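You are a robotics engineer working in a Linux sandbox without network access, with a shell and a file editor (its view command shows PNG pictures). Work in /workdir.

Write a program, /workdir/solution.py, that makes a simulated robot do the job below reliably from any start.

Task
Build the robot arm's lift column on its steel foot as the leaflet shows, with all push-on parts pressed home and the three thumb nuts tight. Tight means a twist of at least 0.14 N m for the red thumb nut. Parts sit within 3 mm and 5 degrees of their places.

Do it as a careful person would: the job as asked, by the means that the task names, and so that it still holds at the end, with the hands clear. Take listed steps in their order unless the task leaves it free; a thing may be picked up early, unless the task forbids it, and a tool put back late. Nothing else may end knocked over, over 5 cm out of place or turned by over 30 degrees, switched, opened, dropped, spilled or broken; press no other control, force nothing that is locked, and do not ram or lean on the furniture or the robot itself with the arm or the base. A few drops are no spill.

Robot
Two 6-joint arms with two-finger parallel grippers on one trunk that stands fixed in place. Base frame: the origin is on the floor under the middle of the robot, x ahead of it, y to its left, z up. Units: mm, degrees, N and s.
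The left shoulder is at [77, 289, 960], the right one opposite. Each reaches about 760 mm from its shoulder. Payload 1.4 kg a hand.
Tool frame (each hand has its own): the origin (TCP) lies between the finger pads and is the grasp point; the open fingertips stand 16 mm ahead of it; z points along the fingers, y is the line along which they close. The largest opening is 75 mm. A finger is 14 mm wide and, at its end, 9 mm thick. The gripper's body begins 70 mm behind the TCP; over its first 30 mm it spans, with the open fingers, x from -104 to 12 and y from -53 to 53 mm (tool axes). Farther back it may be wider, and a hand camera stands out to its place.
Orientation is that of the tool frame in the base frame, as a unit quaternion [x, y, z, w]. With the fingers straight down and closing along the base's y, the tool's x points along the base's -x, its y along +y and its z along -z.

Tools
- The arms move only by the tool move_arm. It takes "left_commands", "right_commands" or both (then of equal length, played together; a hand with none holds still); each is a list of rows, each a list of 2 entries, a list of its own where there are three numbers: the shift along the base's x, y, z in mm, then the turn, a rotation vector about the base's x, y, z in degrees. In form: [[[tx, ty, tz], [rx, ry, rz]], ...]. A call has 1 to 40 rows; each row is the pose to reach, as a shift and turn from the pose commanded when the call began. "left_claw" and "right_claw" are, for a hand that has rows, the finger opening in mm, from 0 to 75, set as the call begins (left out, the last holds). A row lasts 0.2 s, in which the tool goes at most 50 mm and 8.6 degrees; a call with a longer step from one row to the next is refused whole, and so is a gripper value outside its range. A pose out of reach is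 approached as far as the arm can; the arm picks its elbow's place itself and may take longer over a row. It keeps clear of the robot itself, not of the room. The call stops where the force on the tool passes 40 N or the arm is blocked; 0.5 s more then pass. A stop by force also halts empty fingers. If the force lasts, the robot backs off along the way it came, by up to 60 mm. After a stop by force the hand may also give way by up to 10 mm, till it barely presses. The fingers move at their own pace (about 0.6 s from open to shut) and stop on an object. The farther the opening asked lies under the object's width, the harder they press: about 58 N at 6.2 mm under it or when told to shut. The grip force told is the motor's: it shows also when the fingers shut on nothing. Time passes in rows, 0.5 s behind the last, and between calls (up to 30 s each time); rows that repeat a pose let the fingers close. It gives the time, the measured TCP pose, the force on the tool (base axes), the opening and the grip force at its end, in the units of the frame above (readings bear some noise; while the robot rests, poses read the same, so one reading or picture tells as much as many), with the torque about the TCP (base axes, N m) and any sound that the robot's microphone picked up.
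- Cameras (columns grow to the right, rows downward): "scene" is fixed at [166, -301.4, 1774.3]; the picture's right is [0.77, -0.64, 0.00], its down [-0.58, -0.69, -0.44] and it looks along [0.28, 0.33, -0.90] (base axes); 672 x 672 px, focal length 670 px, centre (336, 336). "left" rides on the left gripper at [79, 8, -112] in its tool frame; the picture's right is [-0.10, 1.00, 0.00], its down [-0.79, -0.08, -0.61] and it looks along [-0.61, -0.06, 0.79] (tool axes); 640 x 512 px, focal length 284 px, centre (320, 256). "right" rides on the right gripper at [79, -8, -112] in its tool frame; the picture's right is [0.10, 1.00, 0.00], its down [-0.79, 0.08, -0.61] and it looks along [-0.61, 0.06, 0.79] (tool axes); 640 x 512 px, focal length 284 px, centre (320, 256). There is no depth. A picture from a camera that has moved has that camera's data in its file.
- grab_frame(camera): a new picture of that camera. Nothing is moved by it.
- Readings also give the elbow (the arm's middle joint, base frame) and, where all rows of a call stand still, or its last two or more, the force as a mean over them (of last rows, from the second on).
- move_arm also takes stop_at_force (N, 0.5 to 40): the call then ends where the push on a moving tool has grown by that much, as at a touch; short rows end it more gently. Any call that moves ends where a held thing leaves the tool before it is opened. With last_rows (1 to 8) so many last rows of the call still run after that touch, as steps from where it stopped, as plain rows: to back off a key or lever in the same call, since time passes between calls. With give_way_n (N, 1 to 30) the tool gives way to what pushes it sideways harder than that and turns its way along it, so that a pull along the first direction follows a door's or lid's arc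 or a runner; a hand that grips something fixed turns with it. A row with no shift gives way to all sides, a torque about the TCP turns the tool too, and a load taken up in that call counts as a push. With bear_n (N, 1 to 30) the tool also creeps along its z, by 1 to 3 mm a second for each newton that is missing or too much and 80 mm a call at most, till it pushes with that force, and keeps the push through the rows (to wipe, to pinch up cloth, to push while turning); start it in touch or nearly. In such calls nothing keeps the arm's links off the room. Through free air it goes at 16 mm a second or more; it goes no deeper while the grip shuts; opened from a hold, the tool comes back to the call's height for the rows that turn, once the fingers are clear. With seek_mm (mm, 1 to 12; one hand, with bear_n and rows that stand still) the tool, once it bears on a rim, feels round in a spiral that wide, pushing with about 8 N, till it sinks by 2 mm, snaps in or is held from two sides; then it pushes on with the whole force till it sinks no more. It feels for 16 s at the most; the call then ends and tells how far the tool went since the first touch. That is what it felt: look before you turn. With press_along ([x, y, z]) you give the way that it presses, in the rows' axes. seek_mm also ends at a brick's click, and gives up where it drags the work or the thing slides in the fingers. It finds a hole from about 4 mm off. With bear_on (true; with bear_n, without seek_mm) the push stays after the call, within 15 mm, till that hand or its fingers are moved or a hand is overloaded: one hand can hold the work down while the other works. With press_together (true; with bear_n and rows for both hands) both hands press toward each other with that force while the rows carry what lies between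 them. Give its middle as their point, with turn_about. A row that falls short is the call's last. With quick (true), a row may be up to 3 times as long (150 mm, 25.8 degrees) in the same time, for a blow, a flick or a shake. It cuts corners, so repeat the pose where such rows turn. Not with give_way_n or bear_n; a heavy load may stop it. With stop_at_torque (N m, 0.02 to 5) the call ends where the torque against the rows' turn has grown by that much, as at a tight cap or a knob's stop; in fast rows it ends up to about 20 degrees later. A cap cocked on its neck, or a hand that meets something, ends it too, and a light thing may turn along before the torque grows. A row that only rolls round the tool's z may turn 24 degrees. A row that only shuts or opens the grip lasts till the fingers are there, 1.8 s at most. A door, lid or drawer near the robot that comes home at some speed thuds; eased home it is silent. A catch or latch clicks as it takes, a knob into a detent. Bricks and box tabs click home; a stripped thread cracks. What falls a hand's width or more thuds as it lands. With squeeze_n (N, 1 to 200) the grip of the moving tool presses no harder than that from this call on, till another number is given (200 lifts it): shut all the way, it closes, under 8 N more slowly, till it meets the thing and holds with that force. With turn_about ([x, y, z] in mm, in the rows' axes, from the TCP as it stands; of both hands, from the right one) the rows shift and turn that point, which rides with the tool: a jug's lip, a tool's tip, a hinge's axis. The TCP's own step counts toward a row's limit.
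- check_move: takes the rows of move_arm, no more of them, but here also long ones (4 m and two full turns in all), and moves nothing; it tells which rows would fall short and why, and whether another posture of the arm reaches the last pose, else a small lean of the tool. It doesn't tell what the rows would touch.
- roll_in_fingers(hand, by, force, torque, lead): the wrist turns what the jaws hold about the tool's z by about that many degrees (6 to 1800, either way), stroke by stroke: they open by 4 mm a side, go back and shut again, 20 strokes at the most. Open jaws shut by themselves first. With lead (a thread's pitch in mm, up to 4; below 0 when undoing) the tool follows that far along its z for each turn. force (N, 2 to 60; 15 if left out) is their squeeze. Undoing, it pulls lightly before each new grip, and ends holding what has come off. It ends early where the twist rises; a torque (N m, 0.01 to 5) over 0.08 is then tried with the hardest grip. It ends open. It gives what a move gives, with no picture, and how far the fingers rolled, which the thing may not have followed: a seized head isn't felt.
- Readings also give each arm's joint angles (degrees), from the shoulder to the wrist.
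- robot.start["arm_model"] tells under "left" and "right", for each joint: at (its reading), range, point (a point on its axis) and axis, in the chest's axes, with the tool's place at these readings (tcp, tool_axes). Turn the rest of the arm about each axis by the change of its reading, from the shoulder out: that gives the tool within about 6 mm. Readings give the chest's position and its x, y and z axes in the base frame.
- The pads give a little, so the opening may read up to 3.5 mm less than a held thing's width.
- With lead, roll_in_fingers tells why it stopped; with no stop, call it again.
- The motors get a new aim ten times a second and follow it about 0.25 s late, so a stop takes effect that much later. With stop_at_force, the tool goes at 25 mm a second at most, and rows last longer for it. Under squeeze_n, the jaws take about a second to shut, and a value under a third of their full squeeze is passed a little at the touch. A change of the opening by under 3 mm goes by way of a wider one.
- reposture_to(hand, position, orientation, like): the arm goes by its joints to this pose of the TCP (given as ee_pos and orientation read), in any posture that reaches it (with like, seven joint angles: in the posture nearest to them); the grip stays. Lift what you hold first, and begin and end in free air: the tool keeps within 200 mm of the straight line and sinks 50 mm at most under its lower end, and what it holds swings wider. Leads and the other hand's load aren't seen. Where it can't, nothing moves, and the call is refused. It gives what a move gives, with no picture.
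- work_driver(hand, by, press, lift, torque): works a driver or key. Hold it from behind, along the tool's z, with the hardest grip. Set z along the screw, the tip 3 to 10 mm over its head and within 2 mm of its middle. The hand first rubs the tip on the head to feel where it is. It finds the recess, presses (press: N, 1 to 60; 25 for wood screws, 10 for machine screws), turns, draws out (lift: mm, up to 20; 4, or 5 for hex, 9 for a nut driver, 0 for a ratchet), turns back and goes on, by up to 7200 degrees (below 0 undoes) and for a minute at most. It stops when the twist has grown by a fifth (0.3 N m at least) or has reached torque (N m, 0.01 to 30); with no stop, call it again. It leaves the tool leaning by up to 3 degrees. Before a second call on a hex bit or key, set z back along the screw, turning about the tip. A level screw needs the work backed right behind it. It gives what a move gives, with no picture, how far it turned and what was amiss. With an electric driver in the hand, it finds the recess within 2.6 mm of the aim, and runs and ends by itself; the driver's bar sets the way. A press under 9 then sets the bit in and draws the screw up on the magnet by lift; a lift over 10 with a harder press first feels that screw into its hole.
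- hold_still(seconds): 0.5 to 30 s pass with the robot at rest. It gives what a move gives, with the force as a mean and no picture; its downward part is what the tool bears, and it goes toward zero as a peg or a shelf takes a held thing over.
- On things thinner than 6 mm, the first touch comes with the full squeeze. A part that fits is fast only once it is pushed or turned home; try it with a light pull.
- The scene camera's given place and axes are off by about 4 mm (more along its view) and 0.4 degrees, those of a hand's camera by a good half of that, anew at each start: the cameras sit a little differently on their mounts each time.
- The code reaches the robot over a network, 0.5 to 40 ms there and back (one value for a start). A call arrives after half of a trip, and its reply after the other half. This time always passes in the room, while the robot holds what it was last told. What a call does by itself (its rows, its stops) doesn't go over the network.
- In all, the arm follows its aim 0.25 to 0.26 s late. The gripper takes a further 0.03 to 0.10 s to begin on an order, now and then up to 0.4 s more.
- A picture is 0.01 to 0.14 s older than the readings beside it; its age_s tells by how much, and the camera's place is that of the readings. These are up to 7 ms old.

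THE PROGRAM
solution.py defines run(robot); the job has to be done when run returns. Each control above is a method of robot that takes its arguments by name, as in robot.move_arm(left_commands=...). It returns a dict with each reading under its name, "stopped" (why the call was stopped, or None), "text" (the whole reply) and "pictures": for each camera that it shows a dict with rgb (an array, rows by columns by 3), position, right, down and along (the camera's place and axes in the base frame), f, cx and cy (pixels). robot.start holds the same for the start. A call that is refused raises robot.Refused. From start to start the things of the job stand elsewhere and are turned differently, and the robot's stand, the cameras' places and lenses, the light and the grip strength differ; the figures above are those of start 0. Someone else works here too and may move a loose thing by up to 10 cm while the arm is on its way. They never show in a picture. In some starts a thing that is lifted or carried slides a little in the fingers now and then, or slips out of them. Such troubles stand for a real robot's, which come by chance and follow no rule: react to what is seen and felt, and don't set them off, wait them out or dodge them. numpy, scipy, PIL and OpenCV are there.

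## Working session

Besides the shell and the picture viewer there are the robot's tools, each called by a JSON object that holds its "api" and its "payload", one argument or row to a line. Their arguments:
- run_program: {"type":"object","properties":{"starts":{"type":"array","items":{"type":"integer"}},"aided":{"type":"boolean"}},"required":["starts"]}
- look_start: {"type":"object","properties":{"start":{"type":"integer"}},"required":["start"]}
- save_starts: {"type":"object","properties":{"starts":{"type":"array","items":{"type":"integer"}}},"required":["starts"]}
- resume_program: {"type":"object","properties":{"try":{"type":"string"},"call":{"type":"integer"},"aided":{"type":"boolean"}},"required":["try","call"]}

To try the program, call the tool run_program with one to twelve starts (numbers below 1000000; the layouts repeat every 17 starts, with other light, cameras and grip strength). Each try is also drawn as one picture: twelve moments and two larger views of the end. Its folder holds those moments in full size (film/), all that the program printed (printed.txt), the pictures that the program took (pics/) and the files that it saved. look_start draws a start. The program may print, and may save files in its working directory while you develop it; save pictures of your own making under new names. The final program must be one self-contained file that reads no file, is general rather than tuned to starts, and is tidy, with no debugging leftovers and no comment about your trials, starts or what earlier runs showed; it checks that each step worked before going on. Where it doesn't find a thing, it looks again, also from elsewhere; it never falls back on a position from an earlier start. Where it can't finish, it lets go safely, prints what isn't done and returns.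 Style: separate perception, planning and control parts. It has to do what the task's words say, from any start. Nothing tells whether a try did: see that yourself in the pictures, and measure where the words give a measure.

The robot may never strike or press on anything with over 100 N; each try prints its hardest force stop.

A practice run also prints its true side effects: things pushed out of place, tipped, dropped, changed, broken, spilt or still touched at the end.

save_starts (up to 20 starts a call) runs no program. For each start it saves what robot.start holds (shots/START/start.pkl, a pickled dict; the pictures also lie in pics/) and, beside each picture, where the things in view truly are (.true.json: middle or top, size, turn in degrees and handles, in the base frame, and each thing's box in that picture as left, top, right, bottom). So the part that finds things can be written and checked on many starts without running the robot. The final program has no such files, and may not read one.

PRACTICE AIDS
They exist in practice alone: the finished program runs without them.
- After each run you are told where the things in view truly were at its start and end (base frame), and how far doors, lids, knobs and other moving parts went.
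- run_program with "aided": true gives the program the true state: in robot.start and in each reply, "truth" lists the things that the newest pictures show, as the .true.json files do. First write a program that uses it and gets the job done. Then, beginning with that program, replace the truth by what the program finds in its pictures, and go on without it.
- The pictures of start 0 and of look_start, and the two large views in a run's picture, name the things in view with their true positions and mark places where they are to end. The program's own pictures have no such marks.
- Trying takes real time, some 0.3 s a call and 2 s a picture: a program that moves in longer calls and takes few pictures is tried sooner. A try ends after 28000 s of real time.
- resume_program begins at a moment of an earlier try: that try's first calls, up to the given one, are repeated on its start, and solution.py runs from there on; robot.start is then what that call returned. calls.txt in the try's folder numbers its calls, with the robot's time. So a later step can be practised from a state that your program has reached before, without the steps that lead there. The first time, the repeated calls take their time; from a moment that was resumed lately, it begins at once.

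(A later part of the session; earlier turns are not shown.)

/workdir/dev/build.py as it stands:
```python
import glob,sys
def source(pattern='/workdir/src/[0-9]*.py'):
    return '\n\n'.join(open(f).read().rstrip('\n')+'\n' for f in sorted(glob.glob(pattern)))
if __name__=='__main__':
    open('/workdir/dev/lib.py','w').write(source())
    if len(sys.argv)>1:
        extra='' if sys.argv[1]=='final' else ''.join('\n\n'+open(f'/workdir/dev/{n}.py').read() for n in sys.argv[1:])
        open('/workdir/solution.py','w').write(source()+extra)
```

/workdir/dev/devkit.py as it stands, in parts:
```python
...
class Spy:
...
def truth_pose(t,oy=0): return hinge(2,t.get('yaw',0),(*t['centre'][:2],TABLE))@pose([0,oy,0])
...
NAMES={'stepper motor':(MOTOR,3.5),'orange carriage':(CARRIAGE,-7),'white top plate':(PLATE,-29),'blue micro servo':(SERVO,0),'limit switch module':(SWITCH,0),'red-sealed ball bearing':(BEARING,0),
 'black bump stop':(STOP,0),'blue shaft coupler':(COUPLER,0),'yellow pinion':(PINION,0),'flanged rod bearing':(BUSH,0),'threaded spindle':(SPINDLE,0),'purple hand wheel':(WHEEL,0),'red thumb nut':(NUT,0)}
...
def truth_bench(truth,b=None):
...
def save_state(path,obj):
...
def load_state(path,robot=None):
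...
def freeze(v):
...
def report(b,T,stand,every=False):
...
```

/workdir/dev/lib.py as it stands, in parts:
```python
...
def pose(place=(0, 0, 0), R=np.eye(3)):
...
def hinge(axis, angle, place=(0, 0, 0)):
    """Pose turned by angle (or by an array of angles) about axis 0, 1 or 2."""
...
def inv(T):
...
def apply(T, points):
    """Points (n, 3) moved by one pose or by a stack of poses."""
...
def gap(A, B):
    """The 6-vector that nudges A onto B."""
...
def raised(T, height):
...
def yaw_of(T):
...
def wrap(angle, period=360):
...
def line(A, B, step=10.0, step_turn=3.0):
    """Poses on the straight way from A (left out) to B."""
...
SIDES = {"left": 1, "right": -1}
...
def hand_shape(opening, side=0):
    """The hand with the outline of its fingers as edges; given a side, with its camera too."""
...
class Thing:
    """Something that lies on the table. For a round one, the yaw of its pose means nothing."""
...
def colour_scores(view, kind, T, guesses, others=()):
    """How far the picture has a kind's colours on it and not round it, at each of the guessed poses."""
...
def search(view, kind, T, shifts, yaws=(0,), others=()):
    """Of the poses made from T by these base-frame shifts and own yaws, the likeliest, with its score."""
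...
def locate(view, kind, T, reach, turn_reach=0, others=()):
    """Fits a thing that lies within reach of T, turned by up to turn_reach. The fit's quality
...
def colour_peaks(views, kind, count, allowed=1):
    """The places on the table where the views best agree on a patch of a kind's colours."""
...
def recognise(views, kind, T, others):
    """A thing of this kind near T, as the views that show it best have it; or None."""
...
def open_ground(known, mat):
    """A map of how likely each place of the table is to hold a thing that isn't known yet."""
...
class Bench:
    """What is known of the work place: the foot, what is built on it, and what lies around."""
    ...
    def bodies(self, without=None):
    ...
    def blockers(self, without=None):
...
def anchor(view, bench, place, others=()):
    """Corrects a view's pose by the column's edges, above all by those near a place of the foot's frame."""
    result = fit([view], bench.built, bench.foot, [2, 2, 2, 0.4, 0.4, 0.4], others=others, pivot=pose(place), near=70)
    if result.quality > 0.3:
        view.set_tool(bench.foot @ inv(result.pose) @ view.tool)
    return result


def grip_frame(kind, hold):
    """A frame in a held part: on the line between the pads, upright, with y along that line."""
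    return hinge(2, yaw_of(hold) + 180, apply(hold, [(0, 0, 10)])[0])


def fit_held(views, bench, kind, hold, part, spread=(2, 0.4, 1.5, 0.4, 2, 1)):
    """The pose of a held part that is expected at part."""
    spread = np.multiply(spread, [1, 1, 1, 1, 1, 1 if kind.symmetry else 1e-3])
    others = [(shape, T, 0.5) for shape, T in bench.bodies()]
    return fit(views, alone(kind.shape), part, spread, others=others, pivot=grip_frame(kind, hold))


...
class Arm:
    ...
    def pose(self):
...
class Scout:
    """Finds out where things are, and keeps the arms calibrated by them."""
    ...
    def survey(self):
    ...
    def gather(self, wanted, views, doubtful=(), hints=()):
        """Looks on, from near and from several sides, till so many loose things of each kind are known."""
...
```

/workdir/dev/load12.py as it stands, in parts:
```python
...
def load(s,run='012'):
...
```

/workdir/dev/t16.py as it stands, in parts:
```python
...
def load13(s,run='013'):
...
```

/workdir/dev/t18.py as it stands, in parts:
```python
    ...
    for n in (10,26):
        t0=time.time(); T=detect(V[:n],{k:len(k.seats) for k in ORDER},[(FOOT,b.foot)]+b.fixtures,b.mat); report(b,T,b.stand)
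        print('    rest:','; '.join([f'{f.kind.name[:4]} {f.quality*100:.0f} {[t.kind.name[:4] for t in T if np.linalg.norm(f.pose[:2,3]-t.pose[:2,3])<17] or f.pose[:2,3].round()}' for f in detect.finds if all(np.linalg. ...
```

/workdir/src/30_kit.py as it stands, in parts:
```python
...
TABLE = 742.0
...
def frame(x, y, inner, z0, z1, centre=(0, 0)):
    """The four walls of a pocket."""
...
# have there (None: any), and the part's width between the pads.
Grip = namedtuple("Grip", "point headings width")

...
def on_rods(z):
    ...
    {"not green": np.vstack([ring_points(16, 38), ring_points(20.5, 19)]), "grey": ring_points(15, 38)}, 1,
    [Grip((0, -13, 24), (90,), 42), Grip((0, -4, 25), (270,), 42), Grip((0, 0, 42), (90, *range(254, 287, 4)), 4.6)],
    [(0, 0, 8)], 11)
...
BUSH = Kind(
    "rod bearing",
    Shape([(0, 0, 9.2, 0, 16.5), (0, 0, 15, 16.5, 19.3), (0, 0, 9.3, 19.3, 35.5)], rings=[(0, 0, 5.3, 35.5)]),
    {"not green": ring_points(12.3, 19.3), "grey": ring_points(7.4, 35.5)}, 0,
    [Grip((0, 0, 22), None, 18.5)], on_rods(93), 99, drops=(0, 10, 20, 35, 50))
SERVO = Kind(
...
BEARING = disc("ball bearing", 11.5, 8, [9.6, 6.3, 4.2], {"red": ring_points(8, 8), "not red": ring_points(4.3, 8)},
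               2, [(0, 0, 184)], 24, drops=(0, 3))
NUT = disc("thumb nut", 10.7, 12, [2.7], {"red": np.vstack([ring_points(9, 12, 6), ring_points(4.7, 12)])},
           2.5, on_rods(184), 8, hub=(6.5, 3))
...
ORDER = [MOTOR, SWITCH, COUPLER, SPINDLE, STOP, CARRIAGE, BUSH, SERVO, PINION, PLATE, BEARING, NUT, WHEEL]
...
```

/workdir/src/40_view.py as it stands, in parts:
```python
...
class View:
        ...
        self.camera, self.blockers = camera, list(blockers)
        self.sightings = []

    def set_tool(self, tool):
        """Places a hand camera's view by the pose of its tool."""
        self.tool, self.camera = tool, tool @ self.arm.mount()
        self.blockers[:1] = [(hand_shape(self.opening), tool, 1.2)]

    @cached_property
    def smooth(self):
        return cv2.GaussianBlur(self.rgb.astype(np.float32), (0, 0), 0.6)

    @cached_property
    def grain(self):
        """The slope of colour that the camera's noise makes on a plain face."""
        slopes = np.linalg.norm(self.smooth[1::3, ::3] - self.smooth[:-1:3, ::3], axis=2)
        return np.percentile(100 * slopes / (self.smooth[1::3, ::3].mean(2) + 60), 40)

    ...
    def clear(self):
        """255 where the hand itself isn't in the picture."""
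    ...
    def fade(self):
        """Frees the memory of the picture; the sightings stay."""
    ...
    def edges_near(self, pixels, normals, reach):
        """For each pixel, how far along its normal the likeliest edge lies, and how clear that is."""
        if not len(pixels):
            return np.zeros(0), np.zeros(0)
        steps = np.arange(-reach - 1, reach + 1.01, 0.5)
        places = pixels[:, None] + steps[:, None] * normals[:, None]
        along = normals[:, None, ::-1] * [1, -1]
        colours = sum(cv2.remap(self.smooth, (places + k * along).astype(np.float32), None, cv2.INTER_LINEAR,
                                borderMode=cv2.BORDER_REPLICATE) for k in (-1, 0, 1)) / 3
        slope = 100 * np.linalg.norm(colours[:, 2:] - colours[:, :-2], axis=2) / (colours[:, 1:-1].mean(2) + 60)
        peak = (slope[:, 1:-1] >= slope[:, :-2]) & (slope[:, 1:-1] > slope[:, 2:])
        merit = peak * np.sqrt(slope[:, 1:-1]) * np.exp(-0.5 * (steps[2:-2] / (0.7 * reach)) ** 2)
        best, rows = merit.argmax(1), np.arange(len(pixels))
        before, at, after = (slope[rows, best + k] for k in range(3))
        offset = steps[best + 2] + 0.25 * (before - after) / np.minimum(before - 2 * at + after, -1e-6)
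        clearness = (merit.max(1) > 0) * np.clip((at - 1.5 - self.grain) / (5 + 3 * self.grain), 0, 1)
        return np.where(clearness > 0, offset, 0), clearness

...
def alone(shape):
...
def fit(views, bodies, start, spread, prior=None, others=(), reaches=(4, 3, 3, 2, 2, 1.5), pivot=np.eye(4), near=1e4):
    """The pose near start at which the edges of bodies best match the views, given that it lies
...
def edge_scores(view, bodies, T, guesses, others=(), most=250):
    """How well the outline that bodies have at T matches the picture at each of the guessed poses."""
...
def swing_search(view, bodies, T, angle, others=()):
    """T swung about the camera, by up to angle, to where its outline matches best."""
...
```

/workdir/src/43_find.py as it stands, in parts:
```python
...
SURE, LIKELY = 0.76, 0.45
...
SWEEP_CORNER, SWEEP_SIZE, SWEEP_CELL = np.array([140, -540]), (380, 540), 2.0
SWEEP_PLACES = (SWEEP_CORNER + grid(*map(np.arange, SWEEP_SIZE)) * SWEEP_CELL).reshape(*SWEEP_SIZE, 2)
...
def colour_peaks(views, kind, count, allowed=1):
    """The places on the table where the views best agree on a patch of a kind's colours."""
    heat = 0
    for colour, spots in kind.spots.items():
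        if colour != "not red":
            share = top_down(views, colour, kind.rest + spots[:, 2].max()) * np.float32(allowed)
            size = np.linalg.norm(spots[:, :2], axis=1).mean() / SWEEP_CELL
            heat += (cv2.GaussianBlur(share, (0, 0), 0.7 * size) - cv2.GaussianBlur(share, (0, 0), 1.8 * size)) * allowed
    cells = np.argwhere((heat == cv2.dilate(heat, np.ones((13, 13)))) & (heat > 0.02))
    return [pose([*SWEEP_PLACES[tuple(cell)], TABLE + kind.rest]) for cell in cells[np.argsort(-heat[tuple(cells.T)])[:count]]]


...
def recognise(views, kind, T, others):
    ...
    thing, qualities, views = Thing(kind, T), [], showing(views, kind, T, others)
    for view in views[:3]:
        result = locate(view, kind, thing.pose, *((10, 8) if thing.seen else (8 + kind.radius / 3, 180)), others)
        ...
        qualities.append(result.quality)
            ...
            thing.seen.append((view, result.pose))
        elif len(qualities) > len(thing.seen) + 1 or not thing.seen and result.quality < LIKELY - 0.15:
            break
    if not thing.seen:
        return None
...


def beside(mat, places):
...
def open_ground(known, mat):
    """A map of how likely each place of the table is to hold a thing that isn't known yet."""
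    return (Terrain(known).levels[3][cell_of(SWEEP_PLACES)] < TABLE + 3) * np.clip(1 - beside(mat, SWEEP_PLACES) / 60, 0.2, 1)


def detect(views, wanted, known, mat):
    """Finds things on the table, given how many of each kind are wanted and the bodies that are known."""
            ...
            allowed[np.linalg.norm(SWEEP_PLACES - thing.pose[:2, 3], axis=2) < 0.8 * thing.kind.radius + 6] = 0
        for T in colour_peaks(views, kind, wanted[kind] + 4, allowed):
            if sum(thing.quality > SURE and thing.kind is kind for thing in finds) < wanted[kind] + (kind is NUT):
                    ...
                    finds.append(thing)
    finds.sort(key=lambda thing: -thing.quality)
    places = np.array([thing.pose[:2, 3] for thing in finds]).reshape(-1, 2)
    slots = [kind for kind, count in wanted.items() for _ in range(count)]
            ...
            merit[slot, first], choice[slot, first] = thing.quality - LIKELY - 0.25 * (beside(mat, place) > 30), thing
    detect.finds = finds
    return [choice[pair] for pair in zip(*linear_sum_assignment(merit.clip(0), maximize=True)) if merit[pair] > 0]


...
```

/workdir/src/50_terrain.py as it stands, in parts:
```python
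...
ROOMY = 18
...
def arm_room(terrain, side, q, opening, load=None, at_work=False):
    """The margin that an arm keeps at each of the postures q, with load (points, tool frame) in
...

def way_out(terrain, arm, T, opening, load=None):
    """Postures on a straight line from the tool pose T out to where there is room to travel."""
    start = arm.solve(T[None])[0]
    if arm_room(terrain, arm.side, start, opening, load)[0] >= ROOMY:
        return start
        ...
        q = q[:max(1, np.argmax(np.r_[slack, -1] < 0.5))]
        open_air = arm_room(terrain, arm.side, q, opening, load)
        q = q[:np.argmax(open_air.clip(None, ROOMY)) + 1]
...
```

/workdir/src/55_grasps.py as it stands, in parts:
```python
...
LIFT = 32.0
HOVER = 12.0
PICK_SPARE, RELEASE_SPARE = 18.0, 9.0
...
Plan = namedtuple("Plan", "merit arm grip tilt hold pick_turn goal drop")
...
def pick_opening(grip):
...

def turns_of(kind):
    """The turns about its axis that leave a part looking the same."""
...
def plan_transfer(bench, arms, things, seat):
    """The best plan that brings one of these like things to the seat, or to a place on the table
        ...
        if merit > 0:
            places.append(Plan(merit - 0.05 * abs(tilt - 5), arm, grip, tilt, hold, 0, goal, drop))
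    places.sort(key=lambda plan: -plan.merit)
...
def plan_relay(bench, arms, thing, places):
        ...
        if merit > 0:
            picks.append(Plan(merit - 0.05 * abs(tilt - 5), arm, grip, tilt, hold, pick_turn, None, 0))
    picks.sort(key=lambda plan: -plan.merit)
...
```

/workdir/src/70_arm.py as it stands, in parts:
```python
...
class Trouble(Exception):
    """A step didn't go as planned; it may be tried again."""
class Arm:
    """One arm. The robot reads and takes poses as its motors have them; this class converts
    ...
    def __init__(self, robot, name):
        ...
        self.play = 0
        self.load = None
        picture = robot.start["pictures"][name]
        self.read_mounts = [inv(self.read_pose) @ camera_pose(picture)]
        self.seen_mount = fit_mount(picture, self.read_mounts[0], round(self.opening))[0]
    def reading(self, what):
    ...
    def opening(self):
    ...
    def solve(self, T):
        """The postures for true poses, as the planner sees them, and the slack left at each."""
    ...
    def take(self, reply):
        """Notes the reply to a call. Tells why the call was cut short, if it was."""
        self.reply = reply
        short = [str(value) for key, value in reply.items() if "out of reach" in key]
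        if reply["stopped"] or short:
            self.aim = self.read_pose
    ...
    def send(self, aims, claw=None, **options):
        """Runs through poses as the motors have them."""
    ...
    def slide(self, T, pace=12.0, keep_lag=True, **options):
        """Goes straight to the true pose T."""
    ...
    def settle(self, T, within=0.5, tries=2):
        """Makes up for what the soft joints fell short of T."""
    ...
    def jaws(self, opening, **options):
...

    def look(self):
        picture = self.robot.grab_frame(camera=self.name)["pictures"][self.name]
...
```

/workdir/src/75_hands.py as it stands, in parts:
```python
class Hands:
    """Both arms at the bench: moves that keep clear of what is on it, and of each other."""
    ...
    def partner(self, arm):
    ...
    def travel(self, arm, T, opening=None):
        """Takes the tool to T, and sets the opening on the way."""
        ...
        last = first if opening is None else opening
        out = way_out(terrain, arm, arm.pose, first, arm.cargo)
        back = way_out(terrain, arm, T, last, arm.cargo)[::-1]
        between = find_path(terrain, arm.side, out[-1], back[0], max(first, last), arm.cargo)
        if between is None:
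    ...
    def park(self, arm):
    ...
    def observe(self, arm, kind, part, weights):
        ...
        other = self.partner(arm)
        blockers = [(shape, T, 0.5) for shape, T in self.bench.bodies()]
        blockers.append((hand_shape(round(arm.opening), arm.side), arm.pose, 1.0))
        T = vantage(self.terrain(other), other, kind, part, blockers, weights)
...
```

```bash
cd /workdir/dev; sed -i 's/+b.fixtures,b.mat/+b.fixtures[:1],b.mat/' t18.py; cat > t19.py <<'EOF'
from t16 import *
for s in (17,20,28,29,32):
    arms,b,V=load(s); print(s,V[0].grain,V[7].grain)
for s in (35,39,34):
    arms,b,V=load13(s); V=V[:26]; known=[x for x in b.bodies() if x[0] is not BUSH.shape]; al=open_ground(known,b.mat)
    print(s,b.mat.ravel(),[t.pose[:2,3].round() for t in b.loose if t.kind is BUSH]); others=[(a,T,1.) for a,T in known]
    for T in colour_peaks(V,BUSH,12,al):
        t=recognise(V,BUSH,T,others); print('  ',T[:2,3],t and (round(t.quality,2),t.pose[:2,3].round()),end='')
    print()
EOF
python t19.py
```

```text
17 0.6305658 0.5549068
20 0.6543459 0.5170747
28 0.6075365 0.51627016
29 0.56439924 0.56261235
32 0.65713024 0.5961876
35 [ 206.   -314.    742.22  332.  ] [array([ 333., -188.]), array([ 314., -306.]), array([ 245., -298.])]
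   [ 330. -186.] (np.float64(0.77), array([ 333., -187.]))   [540. 108.] None   [544.  80.] None   [542.  52.] (np.float64(0.48), array([553.,  51.]))   [542. -46.] None   [422. 212.] None   [542. 194.] (np.float64(0.48), array([554., 200.]))   [542. 164.] (np.float64(0.5), array([554., 172.]))   [ 542. -176.] None   [ 542. -138.] None   [ 740. -232.] None   [540. -96.] None
39 [ 252. -364.  792.  282.] [array([365.,  50.]), array([ 552., -343.]), array([ 468., -344.])]
   [580. 160.] (np.float64(0.55), array([591., 147.]))   [366.  44.] (np.float64(0.83), array([366.,  51.]))   [580. 118.] (np.float64(0.49), array([589., 129.]))   [580.  84.] None   [580.  54.] None   [732. 212.] None   [582. -82.] None   [582.  16.] (np.float64(0.52), array([595.,  25.]))   [ 782. -272.] None   [ 542. -346.] (np.float64(0.73), array([ 549., -344.]))   [ 458. -340.] (np.float64(0.75), array([ 466., -345.]))   [ 326. -370.] None
34 [ 310. -312.  850.  334.] [array([ 485., -119.]), array([ 374., -202.]), array([334.,  22.])]
   [ 374. -204.] (np.float64(0.83), array([ 375., -203.]))   [ 484. -118.] (np.float64(0.84), array([ 488., -118.]))   [ 642. -134.] (np.float64(0.47), array([ 653., -128.]))   [644. -40.] None   [560. 236.] (np.float64(0.49), array([574., 247.]))   [ 642. -160.] (np.float64(0.46), array([ 630., -148.]))   [644. 196.] (np.float64(0.56), array([657., 208.]))   [644.  72.] (np.float64(0.62), array([657.,  61.]))   [644. 100.] None   [328.  18.] (np.float64(0.84), array([333.,  22.]))   [578. 304.] None   [842. 258.] None
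```

```bash
cd /workdir; python - <<'EOF'
p='src/43_find.py'; s=open(p).read()
def rep(a,b):
    global s
    assert a in s,a
    s=s.replace(a,b)
rep('''            size = np.linalg.norm(spots[:, :2], axis=1).mean() / SWEEP_CELL
            heat += (cv2.GaussianBlur(share, (0, 0), 0.7 * size) - cv2.GaussianBlur(share, (0, 0), 1.8 * size)) * allowed
''','''            size = max(0.8 * np.linalg.norm(spots[:, :2], axis=1).mean(), 7) / SWEEP_CELL
            share = cv2.GaussianBlur(share, (0, 0), size)
            xx, yy, xy = (cv2.Sobel(share, -1, *order, scale=size ** 2 / 4) for order in ((2, 0), (0, 2), (1, 1)))
            heat += (-(xx + yy) / 2 - np.hypot((xx - yy) / 2, xy)) * (np.float32(allowed) > 0)
''')
rep("(heat > 0.02)","(heat > 0.01)")
rep("* np.clip(1 - beside(mat, SWEEP_PLACES) / 60, 0.2, 1)","* np.clip(1.3 - beside(mat, SWEEP_PLACES) / 60, 0.2, 1)")
open(p,'w').write(s)
p='src/40_view.py'; s=open(p).read()
a=s.index('    @cached_property\n    def grain'); b=s.index('    @cached_property\n    def edge_maps')
s=s[:a]+s[b:]
rep("np.clip((at - 1.5 - self.grain) / (5 + 3 * self.grain), 0, 1)","np.clip((at - 2.2) / 7, 0, 1)")
open(p,'w').write(s)
EOF
cd dev; python build.py; sed -i "s/print(s,'grain'.*/print(s)/" t18.py; (python t18.py 35 34 > ../tmp/o1.txt 2>&1 &  python t18.py 39 43 37 > ../tmp/o2.txt 2>&1; wait); cat ../tmp/o1.txt ../tmp/o2.txt;  (python t14.py 17 18 20 22 > ../tmp/o1.txt 2>&1 &  python t14.py 26 28 29 32 > ../tmp/o2.txt 2>&1; wait); cat ../tmp/o1.txt ../tmp/o2.txt | grep -v 'mat\|rest'
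```

```text
35
   19 rod  75 1; rod  75 2; ball 63 1 | err [1.1 2.3]
    rest: thum 82 ['ball']; serv 63 ['shaf']
   18 rod  76 1 | err [0.8 2.4]
   missed: [('rod bearing', [245.0, -298.0])]
    rest: serv 53 ['shaf']; thum 50 [218. 391.]; thum 46 ['ball']
34
   19 rod  64 1 | err [1.6 3.3]
    rest: thum 62 ['ball']; serv 58 ['shaf']; thum 53 ['limi']; thum 52 [312. 395.]; rod  45 [574. 201.]
   19 bump 70 1 | err [1.9 3.9]
    rest: serv 57 ['shaf']; thum 56 [312. 395.]; thum 54 ['ball']; rod  47 ['bump']
39
   18 step 66 2; limi 73 2; rod  76 2; rod  69 1; ball 74 1 | err [1.8 3.8]
   missed: [('rod bearing', [552.0, -343.0])]
    rest: thum 72 ['ball']; bump 62 [ 559. -349.]; serv 59 ['shaf']; rod  56 ['step']; thum 53 ['limi']; ball 49 ['limi']
   17 step 64 1; rod  75 2; hand 69 1 | err [1.8 3. ]
   missed: [('ball bearing', [468.0, -195.0]), ('rod bearing', [552.0, -343.0])]
    rest: serv 59 ['shaf']; bump 56 [ 556. -343.]; bump 52 ['rod ']; thum 51 [ 467. -196.]
43
   19 rod  76 3; top  69 1; ball 74 1 | err [0.8 2.8]
   missed: [('stepper motor', [483.0, 296.0])]
    rest: thum 72 ['ball']; thum 62 [196. 533.]; serv 60 ['shaf']; thum 53 ['limi']; thum 51 [ 257. -454.]; ball 50 ['limi']
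   19 step 74 1; rod  74 0; hand 75 0 | err [1.3 2.6]
   missed: [('stepper motor', [483.0, 296.0])]
    rest: serv 50 ['shaf']; thum 46 ['ball']
37
   18 limi 66 2; ball 70 1 | err [1.3 2.2]
   missed: [('rod bearing', [189.0, -276.0])]
    rest: thum 72 ['ball']; bump 60 [ 187. -291.]; serv 60 ['shaf']; thum 54 [181. 243.]; thum 49 [291. 267.]
   19  | err [0.8 3. ]
    rest: thum 61 ['ball']; thum 58 [180. 243.]; serv 56 ['shaf']
start 17 10 [-0.55  8.14 -0.15] 6.3 11.3 s
   19 step 70 1/8; limi 75 2; rod  69 2; serv 80 3/-5; ball 59 2
   missed: [('rod bearing', [378.0, -144.0]), ('rod bearing', [378.0, -104.0])]
start 18 9 [0.75 1.94 0.07] 6.9 11.5 s
   19 step 73 1; limi 76 1; rod  62 1; rod  53 1
start 20 9 [ 1.06 -6.81  0.08] 6.3 12.1 s
   18 limi 70 1; bump 63 1; carr 69 1; rod  57 1; ball 75 2
   missed: [('rod bearing', [191.0, -276.0])]
start 22 10 [-1.56  1.09  0.63] 8.4 16.0 s
   19 step 75 2; bump 65 3; rod  67 1; ball 65 2
start 26 9 [ -3.24 -13.31   0.37] 5.6 9.3 s
   17 rod  65 1
   missed: [('carriage', [265.0, 381.0]), ('limit switch', [222.0, 125.0])]
start 28 10 [-2.61  0.31  0.19] 7.1 9.2 s
   19 step 86 2/-8; thum 49 ?
start 29 10 [-0.3   6.59 -0.01] 7.0 13.6 s
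   19 limi 74 2; serv 89 1/-7
start 32 10 [-4.07 -0.3   0.42] 8.3 14.0 s
   19 limi 65 2/5; serv 94 1/4
```

```bash
cd /workdir; python - <<'EOF'
p='src/43_find.py'; s=open(p).read()
def rep(a,b):
    global s
    assert a in s,a
    s=s.replace(a,b)
rep("for view in views[:3]:","for view in views[:4]:")
rep('''        elif len(qualities) > len(thing.seen) + 1 or not thing.seen and result.quality < LIKELY - 0.15:
            break''','''        if len(qualities) > 1 and (max(qualities) < LIKELY - 0.1 or sorted(qualities)[-2] > SURE):
            break''')
rep("wanted[kind] + 4, allowed","wanted[kind] + (4 if len(wanted) > 3 else 9), allowed")
rep('''    finds.sort(key=lambda thing: -thing.quality)
''','''    for bearing in [thing for thing in finds if thing.kind is BEARING and thing.quality > 0.55]:
        finds = [thing for thing in finds if thing.kind is not NUT or np.linalg.norm(gap(thing.pose, bearing.pose)[:2]) > 10]
    finds.sort(key=lambda thing: -thing.quality)
''')
rep("    detect.finds = finds\n","    detect.finds = finds  #dev\n")
open(p,'w').write(s)
EOF
grep -h "^==\|held\|plan" runs/011_start*/log.txt | sed 's/  */ /g' | cut -c1-140 | head -50
```

```text
== 0 stepper motor (0, 0, 8) call 18 t 34.7
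 plan False right merit 17 tilt -21 grip 4.6 drop 0 heading 134
 plan True left merit 29 tilt 56 grip 4.6 drop 0 heading 2
 plan True left merit 29 tilt 56 grip 4.6 drop 0 heading 2
 held 0.62 315 [ 0.72 -5.14 0.1 -5.63 -0.45 0.57] both 0.39 586 [ 0.27 -1.6 -0.24 -5.64 -0.43 1.21]
 held 0.51 156 [-0.17 -0.92 -0.06 -0.02 0.41 0.12] both 0.32 411 [-0.17 0.73 -0.06 0.07 0.42 -0.18]
 held 0.0 0 [ 0. 0. 0. -0. 0. 0.] both 0.26 228 [-0.01 4. -1.06 7.51 -0.1 -2.93]
== 1 limit switch (0, -52, 56) call 77 t 138.3
 plan True right merit 31 tilt 32 grip 19.4 drop 0 heading 2
 hold=pick(H,plan,thing)
 arm,kind=plan.arm,thing.kind; b=H.bench; H.park(H.partner(arm))
== 0 stepper motor (0, 0, 8) call 25 t 55.5
 plan True left merit 28 tilt 56 grip 4.6 drop 0 heading 0
 held 0.57 286 [ 0.04 -1.85 -1.35 -0.58 0.26 0.58] both 0.47 563 [-0.05 -1.16 -1.39 -0.56 0.32 1.1 ]
 held 0.48 278 [ 0.32 -2.55 0.16 0.13 0.02 -0.96] both 0.41 498 [ 0.46 0.54 -0.11 0.32 0.11 0.8 ]
 held 0.37 41 [-1. -2.19 0.05 -0.85 0.37 -1.08] both 0.29 234 [-2.81 2.08 0.81 2.28 0.78 3.57]
== 1 limit switch (0, -52, 56) call 65 t 115.0
 plan True right merit 29 tilt 24 grip 6.9 drop 0 heading 90
 hold=pick(H,plan,thing)
 arm,kind=plan.arm,thing.kind; b=H.bench; H.park(H.partner(arm))
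== 0 stepper motor (0, 0, 8) call 17 t 39.1
 plan True right merit 29 tilt 0 grip 4.6 drop 0 heading 12
 held 0.41 228 [ 0.24 -1.08 -1.78 -0.11 0.01 0.18] both 0.51 493 [ 0.32 -1.21 -1.91 -0.05 -0.05 0.3 ]
 held 0.34 288 [ 0.55 0.46 -0.48 0.62 -0.36 -0.57] both 0.43 548 [ 0.61 0.2 -0.02 0.19 -0.45 -0.14]
 held 0.38 195 [ 0.2 -1.07 -1.19 -0.79 -0.34 -0.15] both 0.44 389 [ 0.18 -0.02 0.03 0.08 -0.2 -0.18]
== 1 limit switch (0, -52, 56) call 52 t 92.4
 plan True right merit 27 tilt 32 grip 6.9 drop 0 heading 94
 held 0.58 85 [ 2.33 0.68 -1.7 0.09 -0.35 0.03] both 0.53 181 [-1.64 0.69 0.48 0.07 -0.34 0.07]
 held 0.47 89 [ 2.89 0.14 -1.65 0. -0.5 0.54] both 0.51 182 [0.02 0.17 0.11 0.01 0.12 0.54]
 held 0.42 67 [ 1.48 -0.56 -1.33 -0.18 0.24 -0.04] both 0.34 163 [ 0.19 -0.87 0.21 -0.13 -1.99 0.07]
== 2 shaft coupler (0, 0, 56) call 89 t 138.4
 plan True right merit 31 tilt -10 grip 19.0 drop 0 heading -2
 held 0.84 60 [-0.47 0.17 -0.08 0.02 -0.72 -0. ] both 0.72 127 [-1.1 0.04 1.84 -0.04 -1.31 0. ]
 held 0.8 62 [ 0.31 0.05 -0.83 0.03 -0.09 -0. ] both 0.68 130 [-0.27 -0.05 1.23 0.09 -0.28 -0. ]
 held 0.88 57 [ 0.82 0.24 -1.69 -0.11 -1.04 0. ] both 0.6 114 [ 0.92 0.29 -1.85 -0.08 -1.03 0. ]
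== 3 spindle (0, 0, 69) call 129 t 188.9
 plan True right merit 32 tilt 24 grip 8 drop 0 heading 34
 held 0.53 152 [-0.76 -1.19 -1.05 -0.43 1. 0. ] both 0.61 322 [-1.23 -1.31 0.09 -0.47 -0.13 -0. ]
 held 0.54 152 [ 0.72 0.14 -1.19 0.1 0.2 -0. ] both 0.6 321 [-0.14 -0.01 -0.18 0.05 0.17 0. ]
 held 0.28 140 [-2.18 0.16 0.52 0.04 1.39 0. ] both 0.29 283 [-2.38 0.13 1.15 0.02 0.92 0. ]
== 4 bump stop (0, 58, 75) call 166 t 232.0
 plan True right merit 30 tilt -21 grip 28 drop 0 heading 142
 held 0.06 109 [-1.03 -0. -0.56 -0.02 -0.1 0. ] both 0.06 124 [-0.96 -0.11 -0.71 -0.02 0.22 0. ]
 held 0.11 110 [-0.2 0.06 -0.17 -0.01 0.24 0. ] both 0.1 125 [-0.47 0.05 0.91 -0.03 0.2 0. ]
 held 0.1 68 [-0.94 0.72 -0.14 0.08 -0.3 0. ] both 0.11 74 [-0.94 0.72 -0.16 0.08 -0.44 -0. ]
== 5 bump stop (58, 0, 75) call 215 t 295.2
 plan True right merit 29 tilt -21 grip 28 drop 0 heading 154
 held 0.2 81 [ 0.28 -0.03 -0.81 -0.01 0.81 -0. ] both 0.2 138 [ 0.03 0.04 -0.33 0.05 0.95 -0. ]
 held 0.2 80 [ 0.04 0.03 -0.62 -0.01 0.71 -0. ] both 0.22 134 [ 0.46 -0.02 -1.61 -0.07 0.25 -0. ]
 held 0.16 66 [ 0.39 -0.02 -0.28 -0. 0.36 -0. ] both 0.15 76 [ 0.24 0.12 0.05 -0. 0.38 -0. ]
```

```bash
cd /workdir; python - <<'EOF'
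def edit(p,*pairs):
    s=open(p).read()
    for a,b in pairs:
        assert a in s,(p,a)
        s=s.replace(a,b)
    open(p,'w').write(s)
edit('src/50_terrain.py',
('''def way_out(terrain, arm, T, opening, load=None):
    """Postures on a straight line from the tool pose T out to where there is room to travel."""
    start = arm.solve(T[None])[0]
    if arm_room(terrain, arm.side, start, opening, load)[0] >= ROOMY:''','''def way_out(terrain, arm, T, opening, widest, load=None):
    """Postures on a straight line from the tool pose T out to where there is room to travel
    with the widest opening."""
    start = arm.solve(T[None])[0]
    if arm_room(terrain, arm.side, start, widest, load)[0] >= ROOMY:'''),
("open_air = arm_room(terrain, arm.side, q, opening, load)","open_air = arm_room(terrain, arm.side, q, widest, load)"))
edit('src/75_hands.py',
("out = way_out(terrain, arm, arm.pose, first, arm.cargo)","widest = max(first, last)\n        out = way_out(terrain, arm, arm.pose, first, widest, arm.cargo)"),
("way_out(terrain, arm, T, last, arm.cargo)","way_out(terrain, arm, T, last, widest, arm.cargo)"),
("back[0], max(first, last), arm.cargo)","back[0], widest, arm.cargo)"),
("blockers = [(shape, T, 0.5) for shape, T in self.bench.bodies()]\n        blockers.append((hand_shape(round(arm.opening), arm.side), arm.pose, 1.0))","blockers = self.bench.blockers() + [(hand_shape(round(arm.opening), arm.side), arm.pose, 1.0)]"))
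edit('src/70_arm.py',
('''        self.load = None
''','''        self.load = None
        self.sounds = []
'''),
('''        self.reply = reply
        short''','''        self.reply = reply
        self.sounds += [str(value) for key, value in reply.items() if value and ("sound" in key or "heard" in key)]
        short'''),
('''    def look(self):''','''    def press(self, force, rows=6, **options):
        """Pushes straight down with so many newtons."""
        self.send(np.repeat(self.aim[None], rows, 0), bear_n=force, press_along=[0, 0, -1], **options)
        self.aim = self.read_pose

    def look(self):'''))
edit('src/30_kit.py',
('''Grip = namedtuple("Grip", "point headings width")''','''Grip = namedtuple("Grip", "point headings width drawback", defaults=[0])'''),
("(90, *range(254, 287, 4)), 4.6)]","(90, *range(254, 287, 4)), 4.6, 3)]"),
("    [Grip((0, 0, 22), None, 18.5)], on_rods(93), 99, drops=(0, 10, 20, 35, 50))","    [Grip((0, 0, 22), None, 18.6), Grip((0, 0, 29), None, 18.6, 1)], on_rods(93), 99)"))
edit('src/55_grasps.py',
("places.append(Plan(merit - 0.05 * abs(tilt - 5),","places.append(Plan(merit - awkwardness(grip, tilt),"),
("picks.append(Plan(merit - 0.05 * abs(tilt - 5),","picks.append(Plan(merit - awkwardness(grip, tilt),"),
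('''def turns_of(kind):''','''def awkwardness(grip, tilt):
    return grip.drawback + 0.04 * abs(tilt - 5) + 0.1 * max(-tilt, 0)


def turns_of(kind):'''))
EOF
cat > src/49_sight.py <<'EOF'
def anchor(view, bench, place, others=()):
    """Corrects a view's pose by the column's edges, above all by those near a place of the foot's frame."""
    start = swing_search(view, bench.built, bench.foot, 2, others)
    result = fit([view], bench.built, start, [3, 3, 3, 0.6, 0.6, 0.6], bench.foot, others, pivot=pose(place), near=70)
    if result.quality > 0.3:
        view.set_tool(bench.foot @ inv(result.pose) @ view.tool)
    return result


def grip_frame(hold):
    """A frame in a held part: on the line between the pads, upright, with y along that line."""
    return hinge(2, yaw_of(hold) + 180, apply(hold, [(0, 0, 10)])[0])


def fit_held(views, bench, kind, hold, part, spread=(1.5, 0.4, 1.5, 0.4, 2, 1)):
    """The pose of a held part that is expected at part."""
    spread = np.multiply(spread, [1, 1, 1, 1, 1, 1 if kind.symmetry else 1e-3])
    result = fit(views, alone(kind.shape), part, spread, others=bench.blockers(), pivot=grip_frame(hold))
    return result


def height_on_column(view, bench, kind, goal):
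    """How far above its goal a part is seen, and how surely."""
    others, best = bench.blockers(), (0, 0)
    for start in np.arange(0, kind.entry + 10, 12):
        heights = start + np.arange(-6, 6, 0.75)
        T, guesses = raised(goal, start), raised(goal, heights)
        scores = edge_scores(view, alone(kind.shape), T, guesses, others) + 0.6 * colour_scores(view, kind, T, guesses, others)
        best = max(best, (scores.max(), heights[scores.argmax()]))
    spread = [1, 1, 3, 1, 1, 1 if kind.symmetry else 1e-3]
    result = fit([view], alone(kind.shape), raised(goal, best[1]), spread, others=others, reaches=(3, 2, 2, 1.5))
    colour = colour_scores(view, kind, result.pose, result.pose[None], others)[0]
    return result.pose[2, 3] - goal[2, 3], np.sqrt(result.quality * colour)
EOF
cat > src/85_fitter.py <<'EOF'
# ======================================================================================
# Control: taking parts and putting them on
# ======================================================================================

class Fitter:
    """Takes parts from the table and fits them to the column."""

    def __init__(self, hands, scout):
        self.hands, self.scout, self.bench = hands, scout, hands.bench

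    def pick(self, plan, thing):
        arm, kind, bench = plan.arm, thing.kind, self.bench
        self.hands.park(self.hands.partner(arm))
        part = thing.pose @ hinge(2, plan.pick_turn)
        self.hands.travel(arm, raised(part @ plan.hold, LIFT), pick_opening(plan.grip))
        view = arm.look()
        found = locate(view, kind, part, 8, 6, bench.blockers(thing))
        log("pick fit", found.quality, found.edges, gap(part, found.pose)); keep("pick", [view], [(kind.name, found.pose)])  #dev
        if found.quality < 0.55:
            raise Missing(thing)
        T = found.pose @ plan.hold
        arm.run(np.array([raised(T, LIFT * 0.7), raised(T, 5), T]), 10, stop_at_force=12)
        if arm.reply["stopped"]:
            tell(arm, "TOUCH")  #dev
            if arm.pose[2, 3] > T[2, 3] + 5:
                raise Missing(thing)
            T = raised(T, arm.pose[2, 3] + 1.5 - T[2, 3])
        arm.settle(T)
        hold = inv(found.pose) @ arm.pose
        arm.jaws(0)
        tell(arm, "shut")  #dev
        if not -4.5 < arm.opening - plan.grip.width < 2.5 or arm.opening < 2:
            arm.jaws(pick_opening(plan.grip))
            raise Missing(thing)
        bench.loose.remove(thing)
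        arm.load = (kind.shape, pose((0, -inv(hold)[1, 3] + inv(plan.hold)[1, 3], 0)) @ inv(hold))
        arm.slide(raised(arm.pose, LIFT), 12, False)

    def set_down(self, plan, thing):
        arm = plan.arm
        T = plan.goal @ inv(arm.load[1])
        self.hands.travel(arm, raised(T, LIFT))
        arm.slide(raised(T, 5), 12, False)
        arm.slide(raised(T, -6), 2, False, stop_at_force=6)
        tell(arm, "set down")  #dev
        part = arm.pose @ arm.load[1]
        self.bench.loose.append(Thing(thing.kind, hinge(2, yaw_of(part), (*part[:2, 3], TABLE)), relays=thing.relays + 1))
        self.release(arm, pick_opening(plan.grip), LIFT)

    def release(self, arm, opening, rise):
        arm.jaws(opening)
        arm.load = None
        arm.slide(raised(arm.pose, rise), 12, False)

    def sense(self, arm, kind, focus):
        """Where the held part is, by the hand's own view of it and of the column."""
        view = arm.look()
        before = view.tool  #dev
        result = anchor(view, self.bench, focus, [(kind.shape, view.tool @ arm.load[1], 1.5)])
        held = fit_held([view], self.bench, kind, inv(arm.load[1]), view.tool @ arm.load[1])
        log("anchor", result.quality, result.edges, (view.tool - before)[:3, 3], "held", held.quality, held.edges, gap(view.tool @ arm.load[1], held.pose)); keep("sense", [view], [(kind.name, held.pose)])  #dev
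        if held.quality > 0.3:
            arm.load = (kind.shape, inv(view.tool) @ held.pose)
        return view.tool @ arm.load[1]

    def insert(self, plan, kind, seat):
        arm, goal = plan.arm, plan.goal
        self.hands.travel(arm, raised(goal @ inv(arm.load[1]), kind.entry + HOVER))
        for height in (5, 3):
            seen = self.sense(arm, kind, np.add(seat, [0, 0, kind.entry]))
            goal = goal if kind.symmetry else goal @ hinge(2, yaw_of(inv(goal) @ seen))
            log("off", gap(goal, seen))  #dev
            T = goal @ inv(seen) @ arm.pose
            arm.slide(raised(T, kind.entry + height), 6)
            arm.settle(raised(T, kind.entry + height), 0.4)
        arm.sounds.clear()

        def height():
            return arm.pose[2, 3] - T[2, 3]

        for attempt in range(4):
            arm.slide(raised(T, plan.drop - 1), 5, stop_at_force=6)
            tell(arm, f"down to {height():.1f}", T)  #dev
            if height() < plan.drop + 2.5 or arm.sounds:
                break
            arm.press(12, seek_mm=4)
            tell(arm, f"sought to {height():.1f}", T); log(arm.reply["text"][:400])  #dev
            T = pose([*(arm.pose - T)[:2, 3], 0]) @ T
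            if height() < plan.drop + 2.5 or arm.sounds:
                break
        if not plan.drop and not arm.sounds:
            arm.press(22, 10)
            tell(arm, f"pressed to {height():.1f}", T)  #dev
        seen = self.sense(arm, kind, seat)
        log("off", gap(goal, seen), "truth", truth_of(self.bench, arm.robot, kind))  #dev
        self.release(arm, plan.grip.width + RELEASE_SPARE, min(25, kind.entry + HOVER - plan.drop))
        view = arm.look()
        anchor(view, self.bench, seat, [(kind.shape, goal, 1.5)])
        log("seen at", height_on_column(view, self.bench, kind, goal), "truth", truth_of(self.bench, arm.robot, kind)); keep("done", [view], [(kind.name, goal)])  #dev
        self.bench.built.append((kind.shape, inv(self.bench.foot) @ goal))

    def fit_part(self, kind, seat):
        bench = self.bench
        for attempt in range(6):
            things = [thing for thing in bench.loose if thing.kind is kind]
            if not things:
                self.scout.gather({kind: 1}, [])
                continue
            plan, thing, direct = plan_transfer(bench, self.hands.arms, things, bench.foot @ pose(seat))
            if not thing:
                raise Trouble("out of reach")
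            log("plan", direct, plan.arm.name, "merit", plan.merit, "tilt", plan.tilt, "grip", plan.grip.point, plan.grip.width, "drop", plan.drop, "heading", wrap(yaw_of(plan.goal @ plan.hold) - 180))  #dev
            try:
                self.pick(plan, thing)
            except Missing:
                log("MISSING")  #dev
                bench.loose.remove(thing)
                self.scout.gather({kind: len(things)}, [], hints=[thing.pose])
                continue
            if direct:
                return self.insert(plan, kind, seat)
            self.set_down(plan, thing)


class Missing(Trouble):
    """A thing isn't where it was."""
EOF
cat >> dev/devkit.py <<'EOF'
KEPT=0
def keep(tag,views,items):
    global KEPT
    KEPT+=1
    pickle.dump(dict(tag=tag,views=[freeze(v) for v in views],items=[(n,T) for n,T in items]),open(f'k{KEPT:03d}_{tag}.pkl','wb')); print(f'  k{KEPT}')
def fmt(x):
    if isinstance(x,(float,np.floating)): return f'{x:.2f}' if abs(x)<2 else f'{x:.1f}'
    if isinstance(x,np.ndarray): return '['+' '.join(f'{v:.1f}' for v in x.ravel())+']'
    if isinstance(x,(tuple,list)): return '('+','.join(map(fmt,x))+')'
    return str(x)
def log(*a): print(' ',*map(fmt,a))
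def tell(arm,tag='',T=None):
    log(tag,f'c{arm.robot.n}',*([] if T is None else ['d',(arm.pose-T)[:2,3]]),'F',arm.reading('contact_force'),'w',arm.opening,str(arm.reply['stopped'] or '')[:50],*arm.sounds)
def truth_of(b,robot,kind):
    out=[]; F=[t for t in robot.all if t['name']=='column foot']
    if not F: return out
    foot=truth_pose(F[-1],-5)
    for t in robot.truth:
        if t['name'] in NAMES and NAMES[t['name']][0] is kind and np.linalg.norm(np.array(t['centre'][:2])-foot[:2,3])<85:
            out.append((apply(inv(foot),[truth_pose(t,NAMES[t['name']][1])[:3,3]])[0][:2],np.array(t['foot_top_z'])-TABLE,round(wrap(t['yaw']-F[-1]['yaw'])),t['tilt']))
    return out
EOF
cat > dev/exp7.py <<'EOF'
STEPS=[(k,s) for k in ORDER for s in k.seats]
def run(robot):
    sys.stdout=open('log.txt','w',buffering=1); robot=Spy(robot)
    cfg=json.load(open('/workdir/dev/cfg.json'))
    try:
        if cfg.get('state'):
            S,robot.n=load_state(cfg['state'],robot); H=S.hands
            for a in H.arms: a.reply=robot.start if 'left_ee_pos' in robot.start else a.reply; a.sounds=[]
        else:
            H=Hands(robot,[Arm(robot,h) for h in SIDES],Bench()); S=Scout(H); S.survey()
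            if robot.all: report(truth_bench(robot.all),H.bench.loose,H.bench.stand)
        F=Fitter(H,S)
        for i in range(*cfg['steps']):
            kind,seat=STEPS[i]; save_state(f'state{i}.pkl',(S,robot.n)); print('==',i,kind.name,seat,'call',robot.n,'t',robot.clock,'cpu',round(time.process_time()))
            F.fit_part(kind,seat)
            for v in S.views: v.fade()
        save_state(f'state{i+1}.pkl',(S,robot.n)); print('== end call',robot.n)
    except Exception: traceback.print_exc(file=sys.stdout)
EOF
cat > dev/lg.py <<'EOF'
import sys,re
lo,hi=(int(sys.argv[2]),int(sys.argv[3])) if len(sys.argv)>3 else (-1,99); on=lo<0; skip=sys.argv[4] if len(sys.argv)>4 else '^$'
out=''
for l in open(f'/workdir/runs/{sys.argv[1]}/log.txt'):
    l=re.sub(r' +',' ',l.rstrip()).replace('-0.0','0').replace('.0 ',' ').replace('.0]',']')
    m=re.match(r'== (\d+)',l)
    if m: on=lo<=int(m[1])<=hi
    if not on or re.search(skip,l): continue
    out+=l if re.match(r' k\d+$',l) else '\n'+l[:230]
print(out.strip())
EOF
echo '{"steps":[0,7]}' > dev/cfg.json; cd dev; python build.py devkit exp7; python -c "import sys; sys.path.insert(0,'..'); import solution"
```

```text
(no output)
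```

{"api": "run_program", "payload": {
  "starts": [46,44],
  "aided": true
}}

```text
start 46: the program ran to its end; ended at 125 s after 52 calls; force stops 0; side effects: lift motor is still touched; picture: runs/014_start46/film.png
truly, at the start (base frame, mm): column foot middle [366.0, 93.0, 838.0], turned 91.0 degrees; stepper motor middle [542.0, 110.0, 772.0], turned -82.0 degrees; orange carriage middle [382.0, 289.0, 751.0], turned -91.0 degrees; blue micro servo middle [353.0, -68.0, 758.0], turned -2.0 degrees; white top plate middle [526.0, 286.0, 749.0], turned -91.0 degrees; red-sealed ball bearing middle [304.0, -83.0, 746.0], turned -63.0 degrees; black bump stop middle [353.0, -123.0, 750.0], turned -78.0 degrees; flanged rod bearing middle [399.0, -57.0, 760.0], turned 164.0 degrees; black bump stop middle [275.0, -170.0, 750.0], turned -13.0 degrees; flanged rod bearing middle [538.0, -177.0, 760.0], turned -163.0 degrees; black bump stop middle [550.0, -256.0, 750.0], turned 20.0 degrees; flanged rod bearing middle [370.0, -209.0, 760.0], turned -159.0 degrees; blue shaft coupler middle [479.0, -226.0, 754.0], turned -123.0 degrees; threaded spindle middle [543.0, 5.0, 815.0], turned -90.0 degrees; limit switch module middle [475.0, 15.0, 755.0], turned 157.0 degrees; yellow pinion middle [420.0, -250.0, 749.0], turned 107.0 degrees
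truly, at the end (base frame, mm): column foot middle [366.0, 93.0, 838.0], turned 91.0 degrees; stepper motor middle [512.0, 141.0, 797.0], turned 159.0 degrees; orange carriage middle [382.0, 289.0, 751.0], turned -91.0 degrees; white top plate middle [526.0, 286.0, 749.0], turned -91.0 degrees; black bump stop middle [353.0, -123.0, 750.0], turned -78.0 degrees; black bump stop middle [275.0, -170.0, 750.0], turned -13.0 degrees; flanged rod bearing middle [538.0, -177.0, 760.0], turned -163.0 degrees; black bump stop middle [550.0, -256.0, 750.0], turned 20.0 degrees; flanged rod bearing middle [370.0, -209.0, 760.0], turned -159.0 degrees; blue shaft coupler middle [479.0, -226.0, 754.0], turned -123.0 degrees; threaded spindle middle [543.0, 5.0, 815.0], turned -90.0 degrees; limit switch module middle [475.0, 15.0, 755.0], turned 157.0 degrees; yellow pinion middle [420.0, -250.0, 749.0], turned 107.0 degrees; red thumb nut middle [434.0, -197.0, 748.0], turned -107.0 degrees; red thumb nut middle [629.0, -191.0, 748.0], turned 96.0 degrees; lift column leaflet middle [696.0, 82.0, 875.0], turned -89.0 degrees

start 44: the program ran to its end; ended at 182 s after 62 calls; force stops 0; side effects: lift motor is still touched; picture: runs/014_start44/film.png
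truly, at the start (base frame, mm): column foot middle [348.0, 10.0, 838.0], turned -90.0 degrees; stepper motor middle [481.0, 181.0, 772.0], turned -96.0 degrees; orange carriage middle [300.0, 227.0, 751.0], turned -79.0 degrees; blue micro servo middle [468.0, 68.0, 758.0], turned 80.0 degrees; white top plate middle [570.0, 306.0, 749.0], turned 4.0 degrees; red-sealed ball bearing middle [516.0, -95.0, 746.0], turned 104.0 degrees; black bump stop middle [422.0, 180.0, 750.0], turned -178.0 degrees; flanged rod bearing middle [429.0, -126.0, 760.0], turned 47.0 degrees; black bump stop middle [364.0, -120.0, 750.0], turned 176.0 degrees; flanged rod bearing middle [408.0, -196.0, 760.0], turned 87.0 degrees; black bump stop middle [518.0, -296.0, 750.0], turned 144.0 degrees; flanged rod bearing middle [280.0, -229.0, 760.0], turned -116.0 degrees; blue shaft coupler middle [310.0, -154.0, 754.0], turned 158.0 degrees; threaded spindle middle [493.0, -45.0, 815.0], turned -90.0 degrees; limit switch module middle [474.0, -203.0, 755.0], turned -8.0 degrees; yellow pinion middle [239.0, -73.0, 749.0], turned 36.0 degrees
truly, at the end (base frame, mm): column foot middle [348.0, 10.0, 838.0], turned -90.0 degrees; stepper motor middle [339.0, 14.0, 787.0], turned -90.0 degrees; orange carriage middle [300.0, 227.0, 751.0], turned -79.0 degrees; blue micro servo middle [468.0, 68.0, 758.0], turned 80.0 degrees; white top plate middle [570.0, 306.0, 749.0], turned 4.0 degrees; red-sealed ball bearing middle [516.0, -95.0, 746.0], turned 104.0 degrees; black bump stop middle [422.0, 180.0, 750.0], turned -178.0 degrees; flanged rod bearing middle [429.0, -126.0, 760.0], turned 47.0 degrees; black bump stop middle [364.0, -120.0, 750.0], turned 176.0 degrees; flanged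 rod bearing middle [408.0, -196.0, 760.0], turned 87.0 degrees; black bump stop middle [518.0, -296.0, 750.0], turned 144.0 degrees; flanged rod bearing middle [280.0, -229.0, 760.0], turned -116.0 degrees; blue shaft coupler middle [310.0, -154.0, 754.0], turned 158.0 degrees; threaded spindle middle [493.0, -45.0, 815.0], turned -90.0 degrees; limit switch module middle [474.0, -203.0, 755.0], turned -8.0 degrees; purple hand wheel middle [418.0, -312.0, 752.0], turned 57.0 degrees
```

```bash
cd /workdir/dev; python lg.py 014_start46
```

```text
19 | err [1.1 1.9]
== 0 stepper motor (0, 0, 8) call 32 t 79.3 cpu 37
 plan False left merit 20.3 tilt 16 grip (0,-13,24) 42 drop 0 heading -110.0
 pick fit 0.82 401 [-1 1.2 -0.1 0.2 -0.2 0.2] k1
 shut c38 F [3.4 -2 1.3] w 41.8
 set down c42 F [-0.8 1 0.1] w 41.8 stopped in row 7 (left hand): the force on the too
 plan True left merit 25.5 tilt -21 grip (0,-4,25) 42 drop 0 heading 0.96
 pick fit 0.89 331 [-0.5 -4 0.5 0 0 -0.6] k2
 shut c51 F [-4 0.9 0.7] w 41.6
Traceback (most recent call last):
 File "solution.py", line 1908, in run
 F.fit_part(kind,seat)
 ~~~~~~~~~~^^^^^^^^^^^
 File "solution.py", line 1797, in fit_part
 return self.insert(plan, kind, seat)
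 ~~~~~~~~~~~^^^^^^^^^^^^^^^^^^
 File "solution.py", line 1744, in insert
 self.hands.travel(arm, raised(goal @ inv(arm.load[1]), kind.entry + HOVER))
 ~~~~~~~~~~~~~~~~~^^^^^^^^^^^^^^^^^^^^^^^^^^^^^^^^^^^^^^^^^^^^^^^^^^^^^^^^^^
 File "solution.py", line 1512, in travel
 raise Trouble("no free way")
<run_path>.Trouble: no free way
```

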